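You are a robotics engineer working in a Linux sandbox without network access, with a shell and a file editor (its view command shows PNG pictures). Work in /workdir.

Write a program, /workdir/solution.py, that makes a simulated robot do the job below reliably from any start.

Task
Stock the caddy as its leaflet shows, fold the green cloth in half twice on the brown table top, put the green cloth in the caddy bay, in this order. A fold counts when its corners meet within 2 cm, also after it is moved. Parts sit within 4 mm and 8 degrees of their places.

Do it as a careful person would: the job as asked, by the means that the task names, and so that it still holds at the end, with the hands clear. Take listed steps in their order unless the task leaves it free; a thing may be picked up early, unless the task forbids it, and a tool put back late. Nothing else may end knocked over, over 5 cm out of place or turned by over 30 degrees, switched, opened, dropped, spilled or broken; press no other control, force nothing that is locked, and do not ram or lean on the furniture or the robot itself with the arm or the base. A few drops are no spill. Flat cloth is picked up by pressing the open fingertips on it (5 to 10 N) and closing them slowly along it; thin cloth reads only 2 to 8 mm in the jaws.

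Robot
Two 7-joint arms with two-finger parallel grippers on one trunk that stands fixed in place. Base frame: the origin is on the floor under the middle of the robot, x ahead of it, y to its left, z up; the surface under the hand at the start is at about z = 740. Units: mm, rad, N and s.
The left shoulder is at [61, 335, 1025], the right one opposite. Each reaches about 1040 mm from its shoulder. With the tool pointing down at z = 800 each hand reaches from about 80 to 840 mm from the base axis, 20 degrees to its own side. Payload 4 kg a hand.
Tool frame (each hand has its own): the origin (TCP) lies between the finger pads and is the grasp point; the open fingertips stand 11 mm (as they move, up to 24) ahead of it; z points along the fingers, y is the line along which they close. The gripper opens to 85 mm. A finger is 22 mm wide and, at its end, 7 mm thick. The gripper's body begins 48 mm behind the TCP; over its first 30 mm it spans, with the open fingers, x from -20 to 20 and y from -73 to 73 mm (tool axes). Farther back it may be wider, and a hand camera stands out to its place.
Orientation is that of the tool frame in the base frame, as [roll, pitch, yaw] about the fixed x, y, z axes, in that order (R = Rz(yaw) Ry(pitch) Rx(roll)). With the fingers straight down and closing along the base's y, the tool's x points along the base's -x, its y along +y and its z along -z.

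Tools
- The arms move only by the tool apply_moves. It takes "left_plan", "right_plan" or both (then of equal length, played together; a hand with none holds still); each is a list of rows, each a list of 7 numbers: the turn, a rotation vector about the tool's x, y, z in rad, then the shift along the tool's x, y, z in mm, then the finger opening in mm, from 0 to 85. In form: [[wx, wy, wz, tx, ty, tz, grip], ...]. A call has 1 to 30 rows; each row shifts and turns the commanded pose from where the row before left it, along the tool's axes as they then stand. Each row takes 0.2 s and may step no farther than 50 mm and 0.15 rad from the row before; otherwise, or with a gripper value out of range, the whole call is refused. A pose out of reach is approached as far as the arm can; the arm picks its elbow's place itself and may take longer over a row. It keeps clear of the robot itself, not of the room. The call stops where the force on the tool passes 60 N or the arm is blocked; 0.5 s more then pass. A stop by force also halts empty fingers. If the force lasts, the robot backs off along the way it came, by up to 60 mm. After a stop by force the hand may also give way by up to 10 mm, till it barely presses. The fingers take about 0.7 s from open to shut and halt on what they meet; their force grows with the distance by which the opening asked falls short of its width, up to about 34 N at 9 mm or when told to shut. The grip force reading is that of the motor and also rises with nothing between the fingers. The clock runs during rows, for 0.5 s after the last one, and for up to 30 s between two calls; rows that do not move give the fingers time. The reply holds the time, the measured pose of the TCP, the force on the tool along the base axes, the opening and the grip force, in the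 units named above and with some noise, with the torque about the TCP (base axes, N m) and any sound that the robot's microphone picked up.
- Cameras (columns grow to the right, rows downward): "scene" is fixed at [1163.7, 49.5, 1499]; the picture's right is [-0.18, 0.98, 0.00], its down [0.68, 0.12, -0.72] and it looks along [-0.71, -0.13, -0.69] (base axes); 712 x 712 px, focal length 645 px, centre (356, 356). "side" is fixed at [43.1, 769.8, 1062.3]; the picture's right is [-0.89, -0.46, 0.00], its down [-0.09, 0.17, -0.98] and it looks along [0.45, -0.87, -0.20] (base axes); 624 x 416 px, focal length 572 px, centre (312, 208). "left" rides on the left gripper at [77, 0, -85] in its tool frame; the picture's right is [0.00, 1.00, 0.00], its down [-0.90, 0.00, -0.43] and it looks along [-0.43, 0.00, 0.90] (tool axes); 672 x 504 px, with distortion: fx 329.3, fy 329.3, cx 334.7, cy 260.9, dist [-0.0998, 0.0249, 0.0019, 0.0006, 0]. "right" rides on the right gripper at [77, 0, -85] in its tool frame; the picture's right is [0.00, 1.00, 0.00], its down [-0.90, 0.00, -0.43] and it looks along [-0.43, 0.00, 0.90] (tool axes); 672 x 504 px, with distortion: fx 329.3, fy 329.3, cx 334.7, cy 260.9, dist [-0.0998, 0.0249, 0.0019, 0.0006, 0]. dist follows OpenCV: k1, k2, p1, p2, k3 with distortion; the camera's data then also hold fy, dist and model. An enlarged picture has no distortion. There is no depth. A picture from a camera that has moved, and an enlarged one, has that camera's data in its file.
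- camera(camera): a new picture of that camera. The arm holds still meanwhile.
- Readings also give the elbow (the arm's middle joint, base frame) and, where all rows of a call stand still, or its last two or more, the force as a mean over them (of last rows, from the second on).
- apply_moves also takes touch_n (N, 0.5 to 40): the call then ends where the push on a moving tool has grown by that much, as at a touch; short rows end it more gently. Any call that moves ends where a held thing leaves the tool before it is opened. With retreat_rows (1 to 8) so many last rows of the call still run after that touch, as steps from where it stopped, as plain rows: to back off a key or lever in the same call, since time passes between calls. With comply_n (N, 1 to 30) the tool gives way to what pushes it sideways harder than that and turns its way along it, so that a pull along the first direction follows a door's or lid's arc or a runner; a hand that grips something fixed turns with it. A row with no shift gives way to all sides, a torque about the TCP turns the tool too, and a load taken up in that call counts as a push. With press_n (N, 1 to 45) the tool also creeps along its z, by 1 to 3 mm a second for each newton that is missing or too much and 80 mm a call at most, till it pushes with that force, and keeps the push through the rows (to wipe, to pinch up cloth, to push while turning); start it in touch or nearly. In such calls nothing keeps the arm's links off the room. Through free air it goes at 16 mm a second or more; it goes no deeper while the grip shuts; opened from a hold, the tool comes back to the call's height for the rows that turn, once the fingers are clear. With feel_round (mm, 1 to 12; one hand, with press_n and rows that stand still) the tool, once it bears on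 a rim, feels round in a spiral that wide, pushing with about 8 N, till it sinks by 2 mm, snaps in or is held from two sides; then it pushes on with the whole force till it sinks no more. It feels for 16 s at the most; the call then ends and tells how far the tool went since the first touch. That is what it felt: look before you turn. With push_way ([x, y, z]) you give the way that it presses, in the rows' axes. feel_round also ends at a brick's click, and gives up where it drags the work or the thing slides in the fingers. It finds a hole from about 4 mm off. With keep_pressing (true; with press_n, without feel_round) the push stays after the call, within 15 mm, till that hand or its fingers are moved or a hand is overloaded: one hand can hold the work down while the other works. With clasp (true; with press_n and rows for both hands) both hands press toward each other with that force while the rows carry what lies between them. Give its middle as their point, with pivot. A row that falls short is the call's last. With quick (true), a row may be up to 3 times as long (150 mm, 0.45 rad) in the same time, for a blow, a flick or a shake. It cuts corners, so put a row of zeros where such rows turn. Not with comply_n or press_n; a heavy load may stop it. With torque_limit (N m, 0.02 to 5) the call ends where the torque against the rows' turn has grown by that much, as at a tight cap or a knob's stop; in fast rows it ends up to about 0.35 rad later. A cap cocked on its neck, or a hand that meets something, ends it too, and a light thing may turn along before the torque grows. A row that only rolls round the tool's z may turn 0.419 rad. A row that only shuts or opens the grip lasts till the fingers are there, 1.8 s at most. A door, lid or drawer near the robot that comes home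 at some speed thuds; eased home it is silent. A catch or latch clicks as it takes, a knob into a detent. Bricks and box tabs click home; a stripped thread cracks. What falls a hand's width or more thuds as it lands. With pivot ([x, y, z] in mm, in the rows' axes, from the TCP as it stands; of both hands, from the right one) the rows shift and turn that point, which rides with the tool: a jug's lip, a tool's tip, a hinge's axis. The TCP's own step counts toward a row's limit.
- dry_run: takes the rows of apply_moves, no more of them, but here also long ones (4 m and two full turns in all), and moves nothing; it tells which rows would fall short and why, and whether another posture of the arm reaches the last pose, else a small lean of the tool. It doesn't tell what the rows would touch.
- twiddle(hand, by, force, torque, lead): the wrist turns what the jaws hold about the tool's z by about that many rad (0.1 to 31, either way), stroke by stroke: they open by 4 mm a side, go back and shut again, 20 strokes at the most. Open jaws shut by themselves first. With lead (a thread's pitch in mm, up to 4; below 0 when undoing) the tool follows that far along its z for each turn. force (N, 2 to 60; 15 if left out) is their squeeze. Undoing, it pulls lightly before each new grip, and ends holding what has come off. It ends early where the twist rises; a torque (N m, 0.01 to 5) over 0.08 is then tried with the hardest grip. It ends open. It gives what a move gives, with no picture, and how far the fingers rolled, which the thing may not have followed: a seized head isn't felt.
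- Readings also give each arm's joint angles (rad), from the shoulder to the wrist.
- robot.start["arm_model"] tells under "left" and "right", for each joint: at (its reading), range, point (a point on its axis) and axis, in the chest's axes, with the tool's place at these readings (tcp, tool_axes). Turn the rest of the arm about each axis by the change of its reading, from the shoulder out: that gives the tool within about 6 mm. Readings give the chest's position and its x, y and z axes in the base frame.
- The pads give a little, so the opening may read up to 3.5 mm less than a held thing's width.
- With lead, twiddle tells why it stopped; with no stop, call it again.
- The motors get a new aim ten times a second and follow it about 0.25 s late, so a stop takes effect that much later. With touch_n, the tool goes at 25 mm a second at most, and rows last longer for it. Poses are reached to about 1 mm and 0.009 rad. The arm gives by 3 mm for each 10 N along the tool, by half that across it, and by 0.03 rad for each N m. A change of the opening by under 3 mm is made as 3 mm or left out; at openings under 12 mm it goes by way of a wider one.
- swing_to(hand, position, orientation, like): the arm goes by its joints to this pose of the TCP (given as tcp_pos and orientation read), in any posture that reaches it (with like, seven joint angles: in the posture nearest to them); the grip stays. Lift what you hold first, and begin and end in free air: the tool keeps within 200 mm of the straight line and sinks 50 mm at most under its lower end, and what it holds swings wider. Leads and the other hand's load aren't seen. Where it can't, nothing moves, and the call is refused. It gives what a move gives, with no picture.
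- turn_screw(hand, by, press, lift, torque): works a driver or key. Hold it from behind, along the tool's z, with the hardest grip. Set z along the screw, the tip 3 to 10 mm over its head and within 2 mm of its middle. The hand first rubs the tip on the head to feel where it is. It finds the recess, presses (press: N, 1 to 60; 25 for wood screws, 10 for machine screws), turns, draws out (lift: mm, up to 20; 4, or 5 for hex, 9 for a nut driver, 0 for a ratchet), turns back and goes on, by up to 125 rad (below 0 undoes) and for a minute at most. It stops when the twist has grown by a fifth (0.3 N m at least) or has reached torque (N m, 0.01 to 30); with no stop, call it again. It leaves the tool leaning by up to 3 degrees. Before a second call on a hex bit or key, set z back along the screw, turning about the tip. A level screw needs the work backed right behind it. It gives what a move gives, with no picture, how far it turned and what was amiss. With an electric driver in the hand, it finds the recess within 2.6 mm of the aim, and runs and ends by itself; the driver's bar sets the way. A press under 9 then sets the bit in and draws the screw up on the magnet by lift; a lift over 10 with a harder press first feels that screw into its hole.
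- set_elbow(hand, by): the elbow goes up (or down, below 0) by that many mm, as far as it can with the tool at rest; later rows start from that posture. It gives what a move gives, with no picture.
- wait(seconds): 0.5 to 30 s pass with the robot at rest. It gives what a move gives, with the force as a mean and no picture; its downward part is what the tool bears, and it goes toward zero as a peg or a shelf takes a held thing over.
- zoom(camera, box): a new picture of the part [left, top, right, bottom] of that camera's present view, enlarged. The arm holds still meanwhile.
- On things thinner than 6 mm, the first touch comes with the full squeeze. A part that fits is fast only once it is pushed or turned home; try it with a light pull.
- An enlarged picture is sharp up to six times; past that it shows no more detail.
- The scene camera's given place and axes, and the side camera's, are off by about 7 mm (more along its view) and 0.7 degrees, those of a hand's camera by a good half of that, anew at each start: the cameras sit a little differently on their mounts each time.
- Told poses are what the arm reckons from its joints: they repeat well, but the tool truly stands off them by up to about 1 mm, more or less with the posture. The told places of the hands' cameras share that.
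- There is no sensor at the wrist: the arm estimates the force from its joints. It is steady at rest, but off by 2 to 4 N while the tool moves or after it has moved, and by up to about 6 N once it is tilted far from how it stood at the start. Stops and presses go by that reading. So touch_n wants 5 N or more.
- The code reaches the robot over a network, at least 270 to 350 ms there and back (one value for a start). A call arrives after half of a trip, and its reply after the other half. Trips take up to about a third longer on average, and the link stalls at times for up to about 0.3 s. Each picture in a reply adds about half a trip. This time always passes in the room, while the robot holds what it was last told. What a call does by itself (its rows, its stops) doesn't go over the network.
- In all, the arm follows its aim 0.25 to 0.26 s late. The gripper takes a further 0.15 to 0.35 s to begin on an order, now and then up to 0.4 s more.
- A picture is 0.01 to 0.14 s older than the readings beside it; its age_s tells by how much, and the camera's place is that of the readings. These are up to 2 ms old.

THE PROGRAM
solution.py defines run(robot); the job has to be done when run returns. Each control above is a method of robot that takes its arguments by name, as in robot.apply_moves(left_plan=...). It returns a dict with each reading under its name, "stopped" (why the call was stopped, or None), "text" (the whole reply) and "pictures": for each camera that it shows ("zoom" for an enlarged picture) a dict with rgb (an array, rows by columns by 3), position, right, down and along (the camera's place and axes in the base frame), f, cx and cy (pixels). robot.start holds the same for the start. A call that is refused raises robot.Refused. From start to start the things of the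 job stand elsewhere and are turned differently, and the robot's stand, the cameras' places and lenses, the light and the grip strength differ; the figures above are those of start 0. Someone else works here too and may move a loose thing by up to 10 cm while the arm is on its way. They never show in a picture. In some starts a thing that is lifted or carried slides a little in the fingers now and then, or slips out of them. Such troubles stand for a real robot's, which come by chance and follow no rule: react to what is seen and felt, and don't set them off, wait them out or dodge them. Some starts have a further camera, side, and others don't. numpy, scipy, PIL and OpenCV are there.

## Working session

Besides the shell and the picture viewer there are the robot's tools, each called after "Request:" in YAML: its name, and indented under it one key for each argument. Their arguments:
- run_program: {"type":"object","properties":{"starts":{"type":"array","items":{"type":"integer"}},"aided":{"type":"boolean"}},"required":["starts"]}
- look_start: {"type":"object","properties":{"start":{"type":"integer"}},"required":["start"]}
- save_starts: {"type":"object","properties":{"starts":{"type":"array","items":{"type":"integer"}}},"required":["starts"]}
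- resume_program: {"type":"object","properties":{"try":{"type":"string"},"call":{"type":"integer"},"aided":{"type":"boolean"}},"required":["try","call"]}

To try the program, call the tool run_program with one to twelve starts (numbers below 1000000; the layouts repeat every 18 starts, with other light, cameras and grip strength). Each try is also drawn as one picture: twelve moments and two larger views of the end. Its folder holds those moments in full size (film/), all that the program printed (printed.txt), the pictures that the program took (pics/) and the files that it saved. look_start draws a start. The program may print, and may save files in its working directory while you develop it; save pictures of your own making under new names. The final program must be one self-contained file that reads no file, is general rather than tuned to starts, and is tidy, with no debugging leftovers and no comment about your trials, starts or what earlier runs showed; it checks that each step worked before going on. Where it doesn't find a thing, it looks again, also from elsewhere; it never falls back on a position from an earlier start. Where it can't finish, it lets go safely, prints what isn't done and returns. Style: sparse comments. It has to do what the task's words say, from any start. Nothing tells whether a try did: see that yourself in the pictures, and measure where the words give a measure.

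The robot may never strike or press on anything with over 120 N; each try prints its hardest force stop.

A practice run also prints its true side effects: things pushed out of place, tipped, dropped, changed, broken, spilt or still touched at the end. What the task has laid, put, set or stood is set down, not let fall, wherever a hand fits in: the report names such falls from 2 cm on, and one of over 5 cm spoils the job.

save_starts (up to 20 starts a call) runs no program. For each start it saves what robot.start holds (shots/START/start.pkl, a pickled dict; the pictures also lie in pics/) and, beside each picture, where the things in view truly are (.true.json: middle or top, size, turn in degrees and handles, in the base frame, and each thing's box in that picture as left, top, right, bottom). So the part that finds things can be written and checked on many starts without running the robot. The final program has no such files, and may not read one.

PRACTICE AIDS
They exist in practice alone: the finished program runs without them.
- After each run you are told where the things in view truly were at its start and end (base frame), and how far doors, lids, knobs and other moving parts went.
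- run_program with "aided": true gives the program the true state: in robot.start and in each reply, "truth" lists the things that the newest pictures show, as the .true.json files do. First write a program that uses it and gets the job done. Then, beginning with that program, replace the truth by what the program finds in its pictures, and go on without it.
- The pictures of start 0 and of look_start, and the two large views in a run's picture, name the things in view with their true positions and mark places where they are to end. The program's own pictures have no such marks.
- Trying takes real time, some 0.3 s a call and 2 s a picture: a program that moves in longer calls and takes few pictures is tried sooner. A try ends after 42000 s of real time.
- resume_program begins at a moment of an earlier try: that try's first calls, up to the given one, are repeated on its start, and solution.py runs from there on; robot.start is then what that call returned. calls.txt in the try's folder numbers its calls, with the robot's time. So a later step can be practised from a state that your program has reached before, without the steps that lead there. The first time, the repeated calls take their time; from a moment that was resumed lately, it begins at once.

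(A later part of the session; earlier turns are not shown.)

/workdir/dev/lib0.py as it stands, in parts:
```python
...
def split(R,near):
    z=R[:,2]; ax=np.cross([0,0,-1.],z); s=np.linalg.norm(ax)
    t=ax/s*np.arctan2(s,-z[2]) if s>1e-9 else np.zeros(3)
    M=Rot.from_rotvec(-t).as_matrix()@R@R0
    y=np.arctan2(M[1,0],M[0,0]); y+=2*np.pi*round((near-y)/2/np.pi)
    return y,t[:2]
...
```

```bash
cd /workdir && cat > dev/sheet.py <<'EOF'
import sys, glob, cv2, numpy as np
d, out, n = sys.argv[1], sys.argv[2], int(sys.argv[3])
fs = [f for f in sorted(glob.glob(d + '/pics/*.png')) if ('left' in f or 'right' in f) and '/000_' not in f][:n]
ims = []
for f in fs:
    im = cv2.resize(cv2.imread(f), (252, 189), interpolation=cv2.INTER_AREA)
    cv2.putText(im, f.split('/')[-1][:-4], (4, 16), 0, 0.5, (0, 0, 255), 2)
    ims.append(im)
while len(ims) % 6: ims.append(np.zeros_like(ims[0]))
cv2.imwrite(out, np.vstack([np.hstack(ims[i:i + 6]) for i in range(0, len(ims), 6)]))
EOF
python3 dev/sheet.py runs/032_start313 dev/s313.png 36; python3 dev/sheet.py runs/032_start312 dev/s312.png 36; sed -n 420,900p solution.py
```

```text
    """The pose (foot, axis) on which two pictures from different places agree best, or None."""
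    def colour(pose):
        scores = sorted(evidence(view, part, *pose) for view in views)
        return (scores[-1] + 2 * scores[-2]) / 3

    def merit(pose):
        return colour(pose) + np.mean([flanks(view, part, *pose) for view in views])

    def moved(pose, turn, shift=0):
        axis = rotation(turn) @ pose[1]
        return pose[0] + part.mark_middle * (pose[1] - axis) + shift, axis

    def guesses(leaning):
        return [pose for view in views for pose in guess_part(view, part, floor, leaning)]

    def polished(pose):
        for size, way in product((1, 1, 0.5, 0.5), np.eye(6) * np.repeat([0.12, 3], 3)):
            pose = max((moved(pose, k * way[:3], k * way[3:]) for k in (0, size, -size)), key=merit)
        return pose

    best = max(guesses(False), key=lambda pose: colour(pose) + 0.06 * pose[1][2], default=None)
    if best and not best[1][2]:
        best = max((moved(best, a * Z) for a in np.radians(range(0, 360, 5))), key=merit)
    if not (best and (colour(best) > 0.62 if best[1][2] else merit(best) > 1.2)):
        likely = [pose for pose in guesses(True) if colour(pose) > 0.15]
        leaning = max(map(polished, sorted(likely, key=merit)[-5:]), key=merit, default=None)
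        if leaning and merit(leaning) > 1.1 and leaning[1][2] < 0.96:
            best = leaning
        elif not best or colour(best) < 0.45 and merit(best) < 1.0:
            return None
    return moved(best, np.pi * Z) if part.reversible and best[1][1] > 0 and best[1][2] < 0.1 else best
# ---------------------------------------------------------------- the cloth

CLOTH = np.array([305.0, 365.0])


def disc(radius):
    return cv2.getStructuringElement(cv2.MORPH_ELLIPSE, (2 * radius + 1,) * 2)


def largest(mask):
    """The mask's largest patch, without holes."""
    contours = cv2.findContours(mask.astype(np.uint8), cv2.RETR_EXTERNAL, cv2.CHAIN_APPROX_NONE)[0]
    patch = np.zeros(mask.shape, np.uint8)
    return cv2.drawContours(patch, [max(contours, key=cv2.contourArea)], -1, 1, -1) if contours else patch


def spot_cloth(views):
    """The middle of the green that the pictures show on the table, or None."""
    cells = grid((280, -600), (1000, 750), 4, TABLE)
    green = sum(v.sample(cells, v.tone('green')) * v.shows(cells) for v in views) > 0.5
    patch = cells[largest(cv2.morphologyEx(green.astype(np.uint8), cv2.MORPH_CLOSE, disc(2))) > 0]
    return patch.mean(0) if len(patch) > 300 else None


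class Sheet:
    """The cloth's outline in one picture, laid on the height z: a point for each square millimetre."""

    def __init__(self, view, around, z=TABLE + 1.5):
        cells = grid(around - 380, around + 380, 1, z)
        shown = view.shows(cells)
        green = (view.sample(cells, view.tone('green')) > 0.5) & shown
        green = largest(cv2.morphologyEx(cv2.morphologyEx(green.astype(np.uint8), cv2.MORPH_CLOSE, disc(5)),
                                         cv2.MORPH_OPEN, disc(2)))
        if green.sum() < 3000:
            raise Mishap('the cloth is not in view')
        # A pale stripe may run along the edge; it is less red than the table.
        red, near = view.sample(cells, view.hues[0]), cv2.dilate(green, disc(6)) > 0
        table = np.percentile(red[(cv2.dilate(green, disc(14)) > 0) & ~near & shown], 70)
        pale = (red < table - 0.17) & (view.sample(cells, view.hues[1]) < 0.05) & near & shown
        self.view, self.cells, self.mask = view, cells, largest(pale | (green > 0))
        self.points = cells[self.mask > 0]
        self.centre, self.area = self.points.mean(0), len(self.points)

    def edge(self, origin, way):
        """Where the line from the origin along `way` leaves the cloth."""
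        offsets = self.points - origin
        along = (offsets @ way)[abs(offsets @ np.cross(Z, way)) < 8]
        if len(along) < 200:
            raise Mishap('the cloth lies oddly')
        return origin + way * (np.sort(along)[-48:].mean() + 1.5)

    def unmoved(self, view, near, radius):
        """Whether a later picture shows the outline still in its place round that point."""
        close = (np.linalg.norm((self.cells - near)[..., :2], axis=-1) < radius) & view.shows(self.cells)
        green = view.sample(self.cells, view.tone('green'))
        inner, outer = (change(self.mask, disc(8)) != change(self.mask, disc(20)) for change in (cv2.erode, cv2.dilate))
        return green[inner & close].sum() > 0.8 * (inner & close).sum() > 400 and green[outer & close].mean() < 0.1

    def turn(self):
        """The direction of the sides that run most nearly away from the robot."""
        return wrap(np.radians(cv2.minAreaRect(self.points[:, :2].astype(np.float32))[2]), np.pi / 2)

    def corners(self, turn):
        """Near right, far right, far left and near left; NaN for one that is hidden."""
        found = []
        for way in (heading(turn + np.pi / 4 * k) for k in (-3, -1, 1, 3)):
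            corner = self.points[np.argpartition(self.points @ way, -100)[-100:]].mean(0) + 6 * way
            found.append(corner if self.view.shows(corner + 9 * ring(8)).all() else np.full(3, np.nan))
        return np.array(found)


def sound_corners(corners):
    """The flat cloth's corners, with one that is hidden or rucked up rebuilt from the rest. None if they don't fit."""
    sides = np.roll(corners, -1, 0) - corners
    misfit = np.nan_to_num(abs(np.linalg.norm(sides, axis=1) - np.tile(CLOTH, 2)), nan=99)
    if np.all(misfit < 9):
        return corners
    loose = [k for k in range(4) if misfit[k - 3] < 9 and misfit[k - 2] < 9]
    if not loose:
        return None
    k, corners = min(loose, key=lambda k: abs(sides[k - 3] @ sides[k - 2])), corners.copy()
    corners[k] = corners[k - 1] + corners[k - 3] - corners[k - 2]
    return corners


def calibrate_on_cloth(sheets, mount):
    """Sets the camera's `mount` so that its pictures of the flat cloth agree. Gives the corners, or None."""
    turn = sheets[0].turn()
    rays = [s.view.local(s.corners(turn)) for s in sheets]

    def lifted(x):
        seen = np.array([s.view.lift(r, TABLE + 1.5, x) for s, r in zip(sheets, rays)])
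        return seen, np.nansum(seen, 0) / np.where(np.isfinite(seen).any(0), np.isfinite(seen).sum(0), np.nan)

    def misses(x):
        seen, corners = lifted(x)
        sides = np.linalg.norm(corners - np.roll(corners, -1, 0), axis=1) - np.tile(CLOTH, 2)
        return np.nan_to_num(np.r_[(seen - corners)[..., :2].ravel(), sides, x / MOUNT_SPREAD * 0.7])

    x = least_squares(misses, mount, loss='soft_l1', x_scale=MOUNT_SPREAD).x
    fit = least_squares(misses, x, loss='cauchy', x_scale=MOUNT_SPREAD)
    seen, corners = lifted(fit.x)
    if (np.linalg.norm(seen - corners, axis=-1) < 3).sum() < 8:
        return None
    mount[:] = fit.x
    return sound_corners(corners)


def front_edge(views, cloth):
    """The table's edge between the cloth and the robot, a line that all views show: a point on it, and its normal."""
    best = (0, None, None)
    for turn in np.arange(-0.12, 0.121, 0.006):
        cells = at(cloth, 0) + grid((-380, -200), (-100, 200), 1, TABLE)[:, ::5] @ rotation(turn * Z).T
        scores = []
        for view in views:
            shades, shown = view.sample(cells, view.shades), view.shows(cells)
            brown = (view.sample(cells, view.hues[0]) > 0.08)[4:] & shown[4:] & shown[:-4]
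            change = np.minimum(np.linalg.norm(shades[4:] - shades[:-4], axis=-1), 20)
            scores.append((change * brown).mean(1))
        score = np.prod(scores, 0)
        k = np.argmax(score)
        if score[k] > best[0]:
            near = slice(max(k - 4, 0), k + 5)
            best = (score[k], np.average(cells[2:-2, 40][near], 0, score[near]), heading(turn))
    return best[1:] if best[0] > 5 ** len(views) else None

# ---------------------------------------------------------------- the arms

DOWN = np.diag([-1.0, 1.0, -1.0])
LEVEL = np.zeros(3)
CRUISE = 895.0


def attitude(yaw, lean=LEVEL):
    """Tool axes: fingers down, turned by yaw, then tipped so that the hand's body leans along `lean` (rad)."""
    return rotation(np.cross(Z, lean)) @ rotation(yaw * Z) @ DOWN


def yaw_and_lean(axes):
    flat = at(-axes[:, 2], 0)
    lean = flat / max(np.linalg.norm(flat), 1e-9) * np.arctan2(np.linalg.norm(flat), -axes[2, 2])
    return angle_of((rotation(-np.cross(Z, lean)) @ axes @ DOWN)[:, 0]), lean


class Arm:
    """One arm. A pose is [x, y, z, yaw, lean (3), grip]; waypoints are dicts that change some of it."""
    WRIST, REACH = 310.0, 716.0

    def __init__(self, rig, name):
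        self.rig, self.name = rig, name
        self.model = rig.robot.start['arm_model'][name]
        self.chest = np.array(rig.reading['chest position'], float)
        self.shoulder = self.joints(self.model['at'])[2][1] + self.chest
        self.home = np.array([380, np.sign(self.shoulder[1]) * 480, 1020])
        self.mount, self.grip = np.zeros(6), 85.0

    def read(self, key):
        return np.array(self.rig.reading[f'{self.name}_{key}'], float)

    @property
    def position(self):
        return self.read('tcp_pos')

    @property
    def axes(self):
        return Rotation.from_euler('xyz', self.read('orientation')).as_matrix()

    @property
    def width(self):
        return float(self.read('grip_width'))

    def to_wrist(self, position, lean=LEVEL):
        return position - self.WRIST * attitude(0, lean)[:, 2] - self.shoulder

    def roll(self, position, yaw, lean=LEVEL):
        """The yaw counted from the arm's own plane. The last joint cannot pass 0."""
        return (yaw - angle_of(self.to_wrist(position, lean))) % (2 * np.pi)

    def reaches(self, position, yaw, lean=LEVEL):
        return (np.linalg.norm(self.to_wrist(position, lean)) < self.REACH
                and 0.5 < self.roll(position, yaw, lean) < 2 * np.pi - 0.5)

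    def pulled_in(self, position, lean=LEVEL):
        """The nearest place at this height that is well within reach."""
        wrist = self.to_wrist(position, lean)
        room = np.sqrt((self.REACH - 10) ** 2 - wrist[2] ** 2)
        return position - unit(at(wrist, 0)) * max(0, np.hypot(*wrist[:2]) - room)

    def pose(self):
        yaw, lean = yaw_and_lean(self.axes)
        return self.changed(np.r_[self.position, yaw, lean, self.grip], dict(yaw=yaw))

    def changed(self, pose, waypoint):
        """A `yaw` is reached the way round that the last joint allows, `axes` the shortest way."""
        yaw, lean, grip = waypoint.get('yaw', pose[3]), waypoint.get('lean', pose[4:7]), waypoint.get('grip', pose[7])
        if 'axes' in waypoint:
            yaw, lean = yaw_and_lean(waypoint['axes'])
        position = np.array(waypoint.get('to', pose[:3]), float) + waypoint.get('by', 0)
        if 'tip' in waypoint:
            position = waypoint['tip'] - attitude(yaw, lean)[:, 2] * tip_reach(grip)
        position[2] = waypoint.get('z', position[2])
        if 'yaw' in waypoint:
            return np.r_[position, angle_of(self.to_wrist(position, lean)) + self.roll(position, yaw, lean), lean, grip]
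        return np.r_[position, pose[3] + wrap(yaw - pose[3]), lean, grip]

    def go(self, *waypoints, **options):
        return self.rig.go({self: waypoints}, **options)

    def joints(self, angles):
        """Tool place and axes, and the joints' points and axes, from the chest."""
        turn, shift, points, axes = np.eye(3), np.zeros(3), [], []
        for point, axis, change in zip(self.model['point'], self.model['axis'], np.subtract(angles, self.model['at'])):
            point, axis = np.array(point), unit(np.array(axis))
            points.append(turn @ point + shift)
            axes.append(turn @ axis)
            step = rotation(axis * change)
            shift, turn = turn @ (point - step @ point) + shift, turn @ step
        return (turn @ self.model['tcp'] + shift, turn @ np.array(self.model['tool_axes']).T,
                np.array(points), np.array(axes))

    def swing(self, position):
        """Goes there with the elbow straight up, the posture that `roll` and `reaches` reckon with."""
        goal = attitude(np.pi + np.sign(self.read('joint angles')[6]) * np.pi / 2)
        angles = np.array([np.sign(self.model['axis'][0][2]) * angle_of(self.to_wrist(position)), 0.7, 0, 1.4, 0, 1, 0])
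        for _ in range(80):
            tcp, tool, points, axes = self.joints(angles)
            miss = np.r_[(position - self.chest - tcp) / 300, Rotation.from_matrix(goal @ tool.T).as_rotvec()]
            jacobian = np.r_[np.cross(axes, tcp - points).T / 300, axes.T] * [1, 1, 0, 1, 1, 1, 1]
            step = jacobian.T @ np.linalg.solve(jacobian @ jacobian.T + 1e-3 * np.eye(6), miss)
            angles += step / max(1, abs(step).max() / 0.4)
        self.rig.call('swing_to', hand=self.name, position=position.tolist(), like=wrap(angles).tolist(),
                      orientation=Rotation.from_matrix(goal).as_euler('xyz').tolist())

    def look(self):
        picture = self.rig.robot.camera(camera=self.name)['pictures'][self.name]
        return View(picture, self.mount, self.width)

    def vantage(self, target, yaw, height):
        """Where the TCP goes for the camera to see the target from that high, clear of the fingers."""
        return self.pulled_in(at(target, TABLE + height - 85) + heading(yaw) * (77 - 0.2 * height))

    def fly(self, position, yaw, lean=LEVEL, **more):
        """Goes there over everything that stands on the table."""
        here, height = self.pose(), max(position[2], CRUISE)
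        self.go(dict(to=self.pulled_in(at(here, max(here[2], CRUISE)), here[4:7])),
                dict(to=self.pulled_in(at(position, height), lean), yaw=yaw, lean=lean, **more), dict(to=position))

    def look_at(self, target, yaw, height):
        position = self.vantage(target, yaw, height)
        roll = self.roll(position, yaw)
        self.fly(position, yaw + np.clip(roll, 0.55, 2 * np.pi - 0.55) - roll)
        return self.look()

    def park(self):
        self.fly(self.home, np.pi, grip=85)

    def withdraw(self):
        """Lowers what the hand still holds until it is borne, lets go, backs off and parks."""
        if self.width > self.grip + 1.2 and self.position[2] > 800:
            self.go(dict(z=TABLE + 30), touch_n=8, step=10)
        if self.position[2] < CRUISE:
            lean = self.pose()[4:7]
            self.rig.play({self: [[0] * 6 + [min(self.width + 25, 85)]] * 4})
            with suppress(Mishap):
                self.go(dict(by=-40 * self.axes[:, 2], lean=0.8 * lean), dict(by=60 * Z, lean=0.6 * lean), step=20)
        if np.linalg.norm(self.position - self.home) > 20:
            self.park()


class Rig:
    def __init__(self, robot):
        self.robot, self.reading = robot, robot.start
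        self.left, self.right = Arm(self, 'left'), Arm(self, 'right')

    def start_views(self):
        mounts = {arm.name: arm.mount for arm in (self.left, self.right)}
        return [View(picture, mounts.get(name), 85 if name in mounts else None)
                for name, picture in self.robot.start['pictures'].items()]

    def fixed_views(self):
        """New pictures of the cameras that stand in the room."""
        return [View(self.robot.camera(camera=name)['pictures'][name])
                for name in self.robot.start['pictures'] if name not in HANDS]

    def withdraw(self):
        self.left.withdraw()
        self.right.withdraw()

    def call(self, control, **arguments):
        try:
            self.reading = getattr(self.robot, control)(**arguments)
        except self.robot.Refused as refusal:
            raise Failed(f'{control} was refused: {refusal}') from None
        return self.reading['stopped']

    def play(self, plans, **options):
        for arm, rows in plans.items():
            arm.grip = rows[-1][6]
        return self.call('apply_moves', **{f'{arm.name}_plan': np.array(rows, float).tolist()
                                           for arm, rows in plans.items()}, **options)

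    def go(self, paths, step=45, turn=0.14, rest=0, **options):
        """Moves the arms together through their waypoints. With touch_n, tells whether a touch ended it."""
        poses = {arm: [arm.pose()] for arm in paths}
        for waypoints in zip(*paths.values()):
            legs = {arm: (poses[arm][-1], arm.changed(poses[arm][-1], w)) for arm, w in zip(paths, waypoints)}
            count = int(max(max(np.linalg.norm((b - a)[:3]) / step, np.linalg.norm((b - a)[3:7]) / turn)
                            for a, b in legs.values())) + 1
            for arm, (a, b) in legs.items():
                poses[arm] += [np.r_[p[:7], b[7]] for p in np.linspace(a, b, count + 1)[1:]]
        rows = {}
        for arm, path in poses.items():
            path += path[-1:] * rest
            frames = [attitude(p[3], p[4:7]) for p in path]
            rows[arm] = [[*Rotation.from_matrix(f.T @ g).as_rotvec(), *f.T @ (q - p)[:3], q[7]]
                         for p, q, f, g in zip(path, path[1:], frames, frames[1:])]
        for first in range(0, len(path) - 1, 30):
            stopped = self.play({arm: rows[arm][first:first + 30] for arm in rows}, **options)
            if stopped and 'touch_n' in options:
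                return True
            if stopped:
                raise Mishap(f'a move was stopped: {stopped}')
            for arm, path in poses.items():
                goal = path[min(first + 30, len(path) - 1)]
                turned = Rotation.from_matrix(arm.axes.T @ attitude(goal[3], goal[4:7])).magnitude()
                if np.linalg.norm(arm.position - goal[:3]) > 15 or turned > 0.1:
                    raise Mishap(f'the {arm.name} hand fell short of a pose')
        return False



# ---------------------------------------------------------------- stocking

def hand_points(grip):
    """Points on the outside of the fingers, the gripper and its camera, in the tool frame."""
    tip, half = tip_reach(grip), grip / 2
    points = [(x * wide, y * side, z) for x in (-1, 0, 1) for y in (-1, 1) for wide, side, z in (
        (11, half, tip), (11, half + 8, tip), (11, half + 11, tip - 18), (12, half + 16, tip - 35),
        (16, half + 27, tip - 48), (20, 63 + grip / 8, -52), (20, 63 + grip / 8, -80), (20, 30, -48))]
    points += [(*p[:2], z) for p in 45 * ring(12) for z in (-80, -120)]
    points += [(x, y, -72) for x in (45, 65, 95) for y in (-46, -23, 0, 23, 46)]
    return np.array(points, float)


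def clearance(points, posts):
    """Least distance of the points from upright cylinders (place, radius, top)."""
    return min([np.maximum(np.hypot(*(points[:, :2] - place[:2]).T) - radius, points[:, 2] - top).min()
                for place, radius, top in posts] + [99.0])


def upright_tilt(axis):
    """How far the hand leans, away from its camera, when a part with this axis in the tool frame is upright."""
    return np.arctan2(axis[0], -axis[2])


def resting_tilt(axis):
    """The tilt at which the hand sets such a part down: upright if it can lean that far, else lying."""
    if abs(axis[1]) > 0.7:
        return 0.0
    tilt = upright_tilt(axis)
    return tilt if abs(tilt) < 0.7 else wrap(tilt + np.pi / 2, np.pi)


class Stocking:
    """Finds the caddy and the parts and seats them, with the right hand. `held` is (foot, axis) in the tool frame."""
    LEEWAY = 18  # Room under a carried part: enough if it slides in the fingers, little to fall if it slips out.

    def __init__(self, rig):
        self.rig, self.arm, self.parts = rig, rig.right, leaflet_parts()
        self.caddy, self.held, self.span, self.misses = None, None, 0, 0

    def views_round(self, place):
        turns = (-1, 0, 1) if self.arm.pose()[3] < np.pi else (1, 0, -1)
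        return [self.arm.look_at(place - 35 * k * Y, np.pi + k * np.pi / 2, 400) for k in turns]

    def survey(self):
        """Finds the caddy and the parts beside it, and sets the hand camera's mount by the caddy."""
        arm, views = self.arm, self.rig.start_views()
        self.rig.left.swing(self.rig.left.home)
        older = [view for view in views if view.mount is arm.mount]
        guess = spot_caddy(older) or spot_caddy(views)
        arm.swing(arm.vantage(guess.centre if guess else arm.position, np.pi, 400))
        for attempt in range(4):
            views = self.views_round((guess.centre if guess else at((560, -300 + 150 * attempt), 0)) + 95 * Y)
            guess = spot_caddy(views)
            self.caddy = guess and fit_caddy(guess, views + older, (14, 8, 4, 3), arm.mount)
            if self.caddy:
                self.spot_parts(views)
                return
            arm.mount[:], older = 0, []
            guess = guess or spot_caddy(self.rig.fixed_views())
        raise Failed('the caddy was not found')

    def refit(self, views, guess=None):
        """Sharpens the caddy's place; tells whether the pictures show it where it was, or where guessed."""
        covers = [part.body(part.foot, part.axis, 3) for part in self.parts if part.foot is not None]
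        caddy = fit_caddy(guess or self.caddy, views, (14, 8, 4, 3) if guess else (5, 3, 2), covers=covers)
        if caddy:
            self.caddy = caddy
            for part in self.parts:
                part.foot = caddy.point(*part.seat) if part.seated else part.foot
        return caddy is not None

    def find_caddy(self):
        for offset in (0, 150 * Y, -150 * Y):
            views = self.views_round(self.caddy.centre + offset)
            if self.refit(views, spot_caddy(views)):
                return
        raise Failed('the caddy was not found again')

    def spot_parts(self, views):
        """Notes where the pictures show the parts that are still loose; gives those."""
        poses = {part: spot_part(views, part, self.caddy.floor) for part in self.parts if not part.seated}
        for part, pose in poses.items():
            part.foot, part.axis = pose or (part.foot, part.axis)
        return [part for part, pose in poses.items() if pose]

    def find(self, part):
        """Looks for the part where it was last seen, and then over the rest of the table."""
        places = [self.caddy.centre + offset for offset in (150 * Y, 0, 330 * Y, -200 * Y)]
        for place in places if part.foot is None else [part.foot, *places]:
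            views = self.views_round(place)
            if not (self.refit(views) or self.refit(views, spot_caddy(views))):
                self.find_caddy()
            if part in self.spot_parts(views):
                return
        raise Failed(f'the {part.name} was not found')

    def posts(self, but):
        """What stands on the table and on the caddy."""
        posts = [(self.caddy.point(*Caddy.PEG, 0), 8, Caddy.PEG_TOP)]
        for part in self.parts:
            if part is not but and part.foot is not None:
                top = part.body(part.foot, part.axis)[:, 2].max()
                posts += [(part.foot + k * part.height * part.axis, part.radius, top) for k in (0, 0.5, 1)]
        return posts

    def room(self, part, position, yaw, lean, grip):
        """How much room the hand has in this pose."""
        points = position + hand_points(grip) @ attitude(yaw, lean).T
        own = self.caddy.own(points)
        outside = (abs(own[:, :2]) - Caddy.HALF).max(1)
        inside = np.min([own[:, 0] - Caddy.BAY[0], Caddy.BAY[1] - own[:, 0], Caddy.BAY[2] - abs(own[:, 1])], 0)
        above = 2 * (own[:, 2] - np.where(own[:, 0] < Caddy.BAY[0] - 8, Caddy.BLOCK, Caddy.RIM))
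        # The leaflet may stand right behind a far part, leaning back.
        behind = max(part.body(part.foot, part.axis, 8)[:, 0].max(), self.caddy.centre[0] + Caddy.HALF[0] + 20)
        return min(clearance(points, self.posts(part)), np.max([outside, inside, above], 0).min(),
                   (behind + 0.4 * (points[:, 2] - TABLE) - points[:, 0]).min())

    def grasps(self, part):
```

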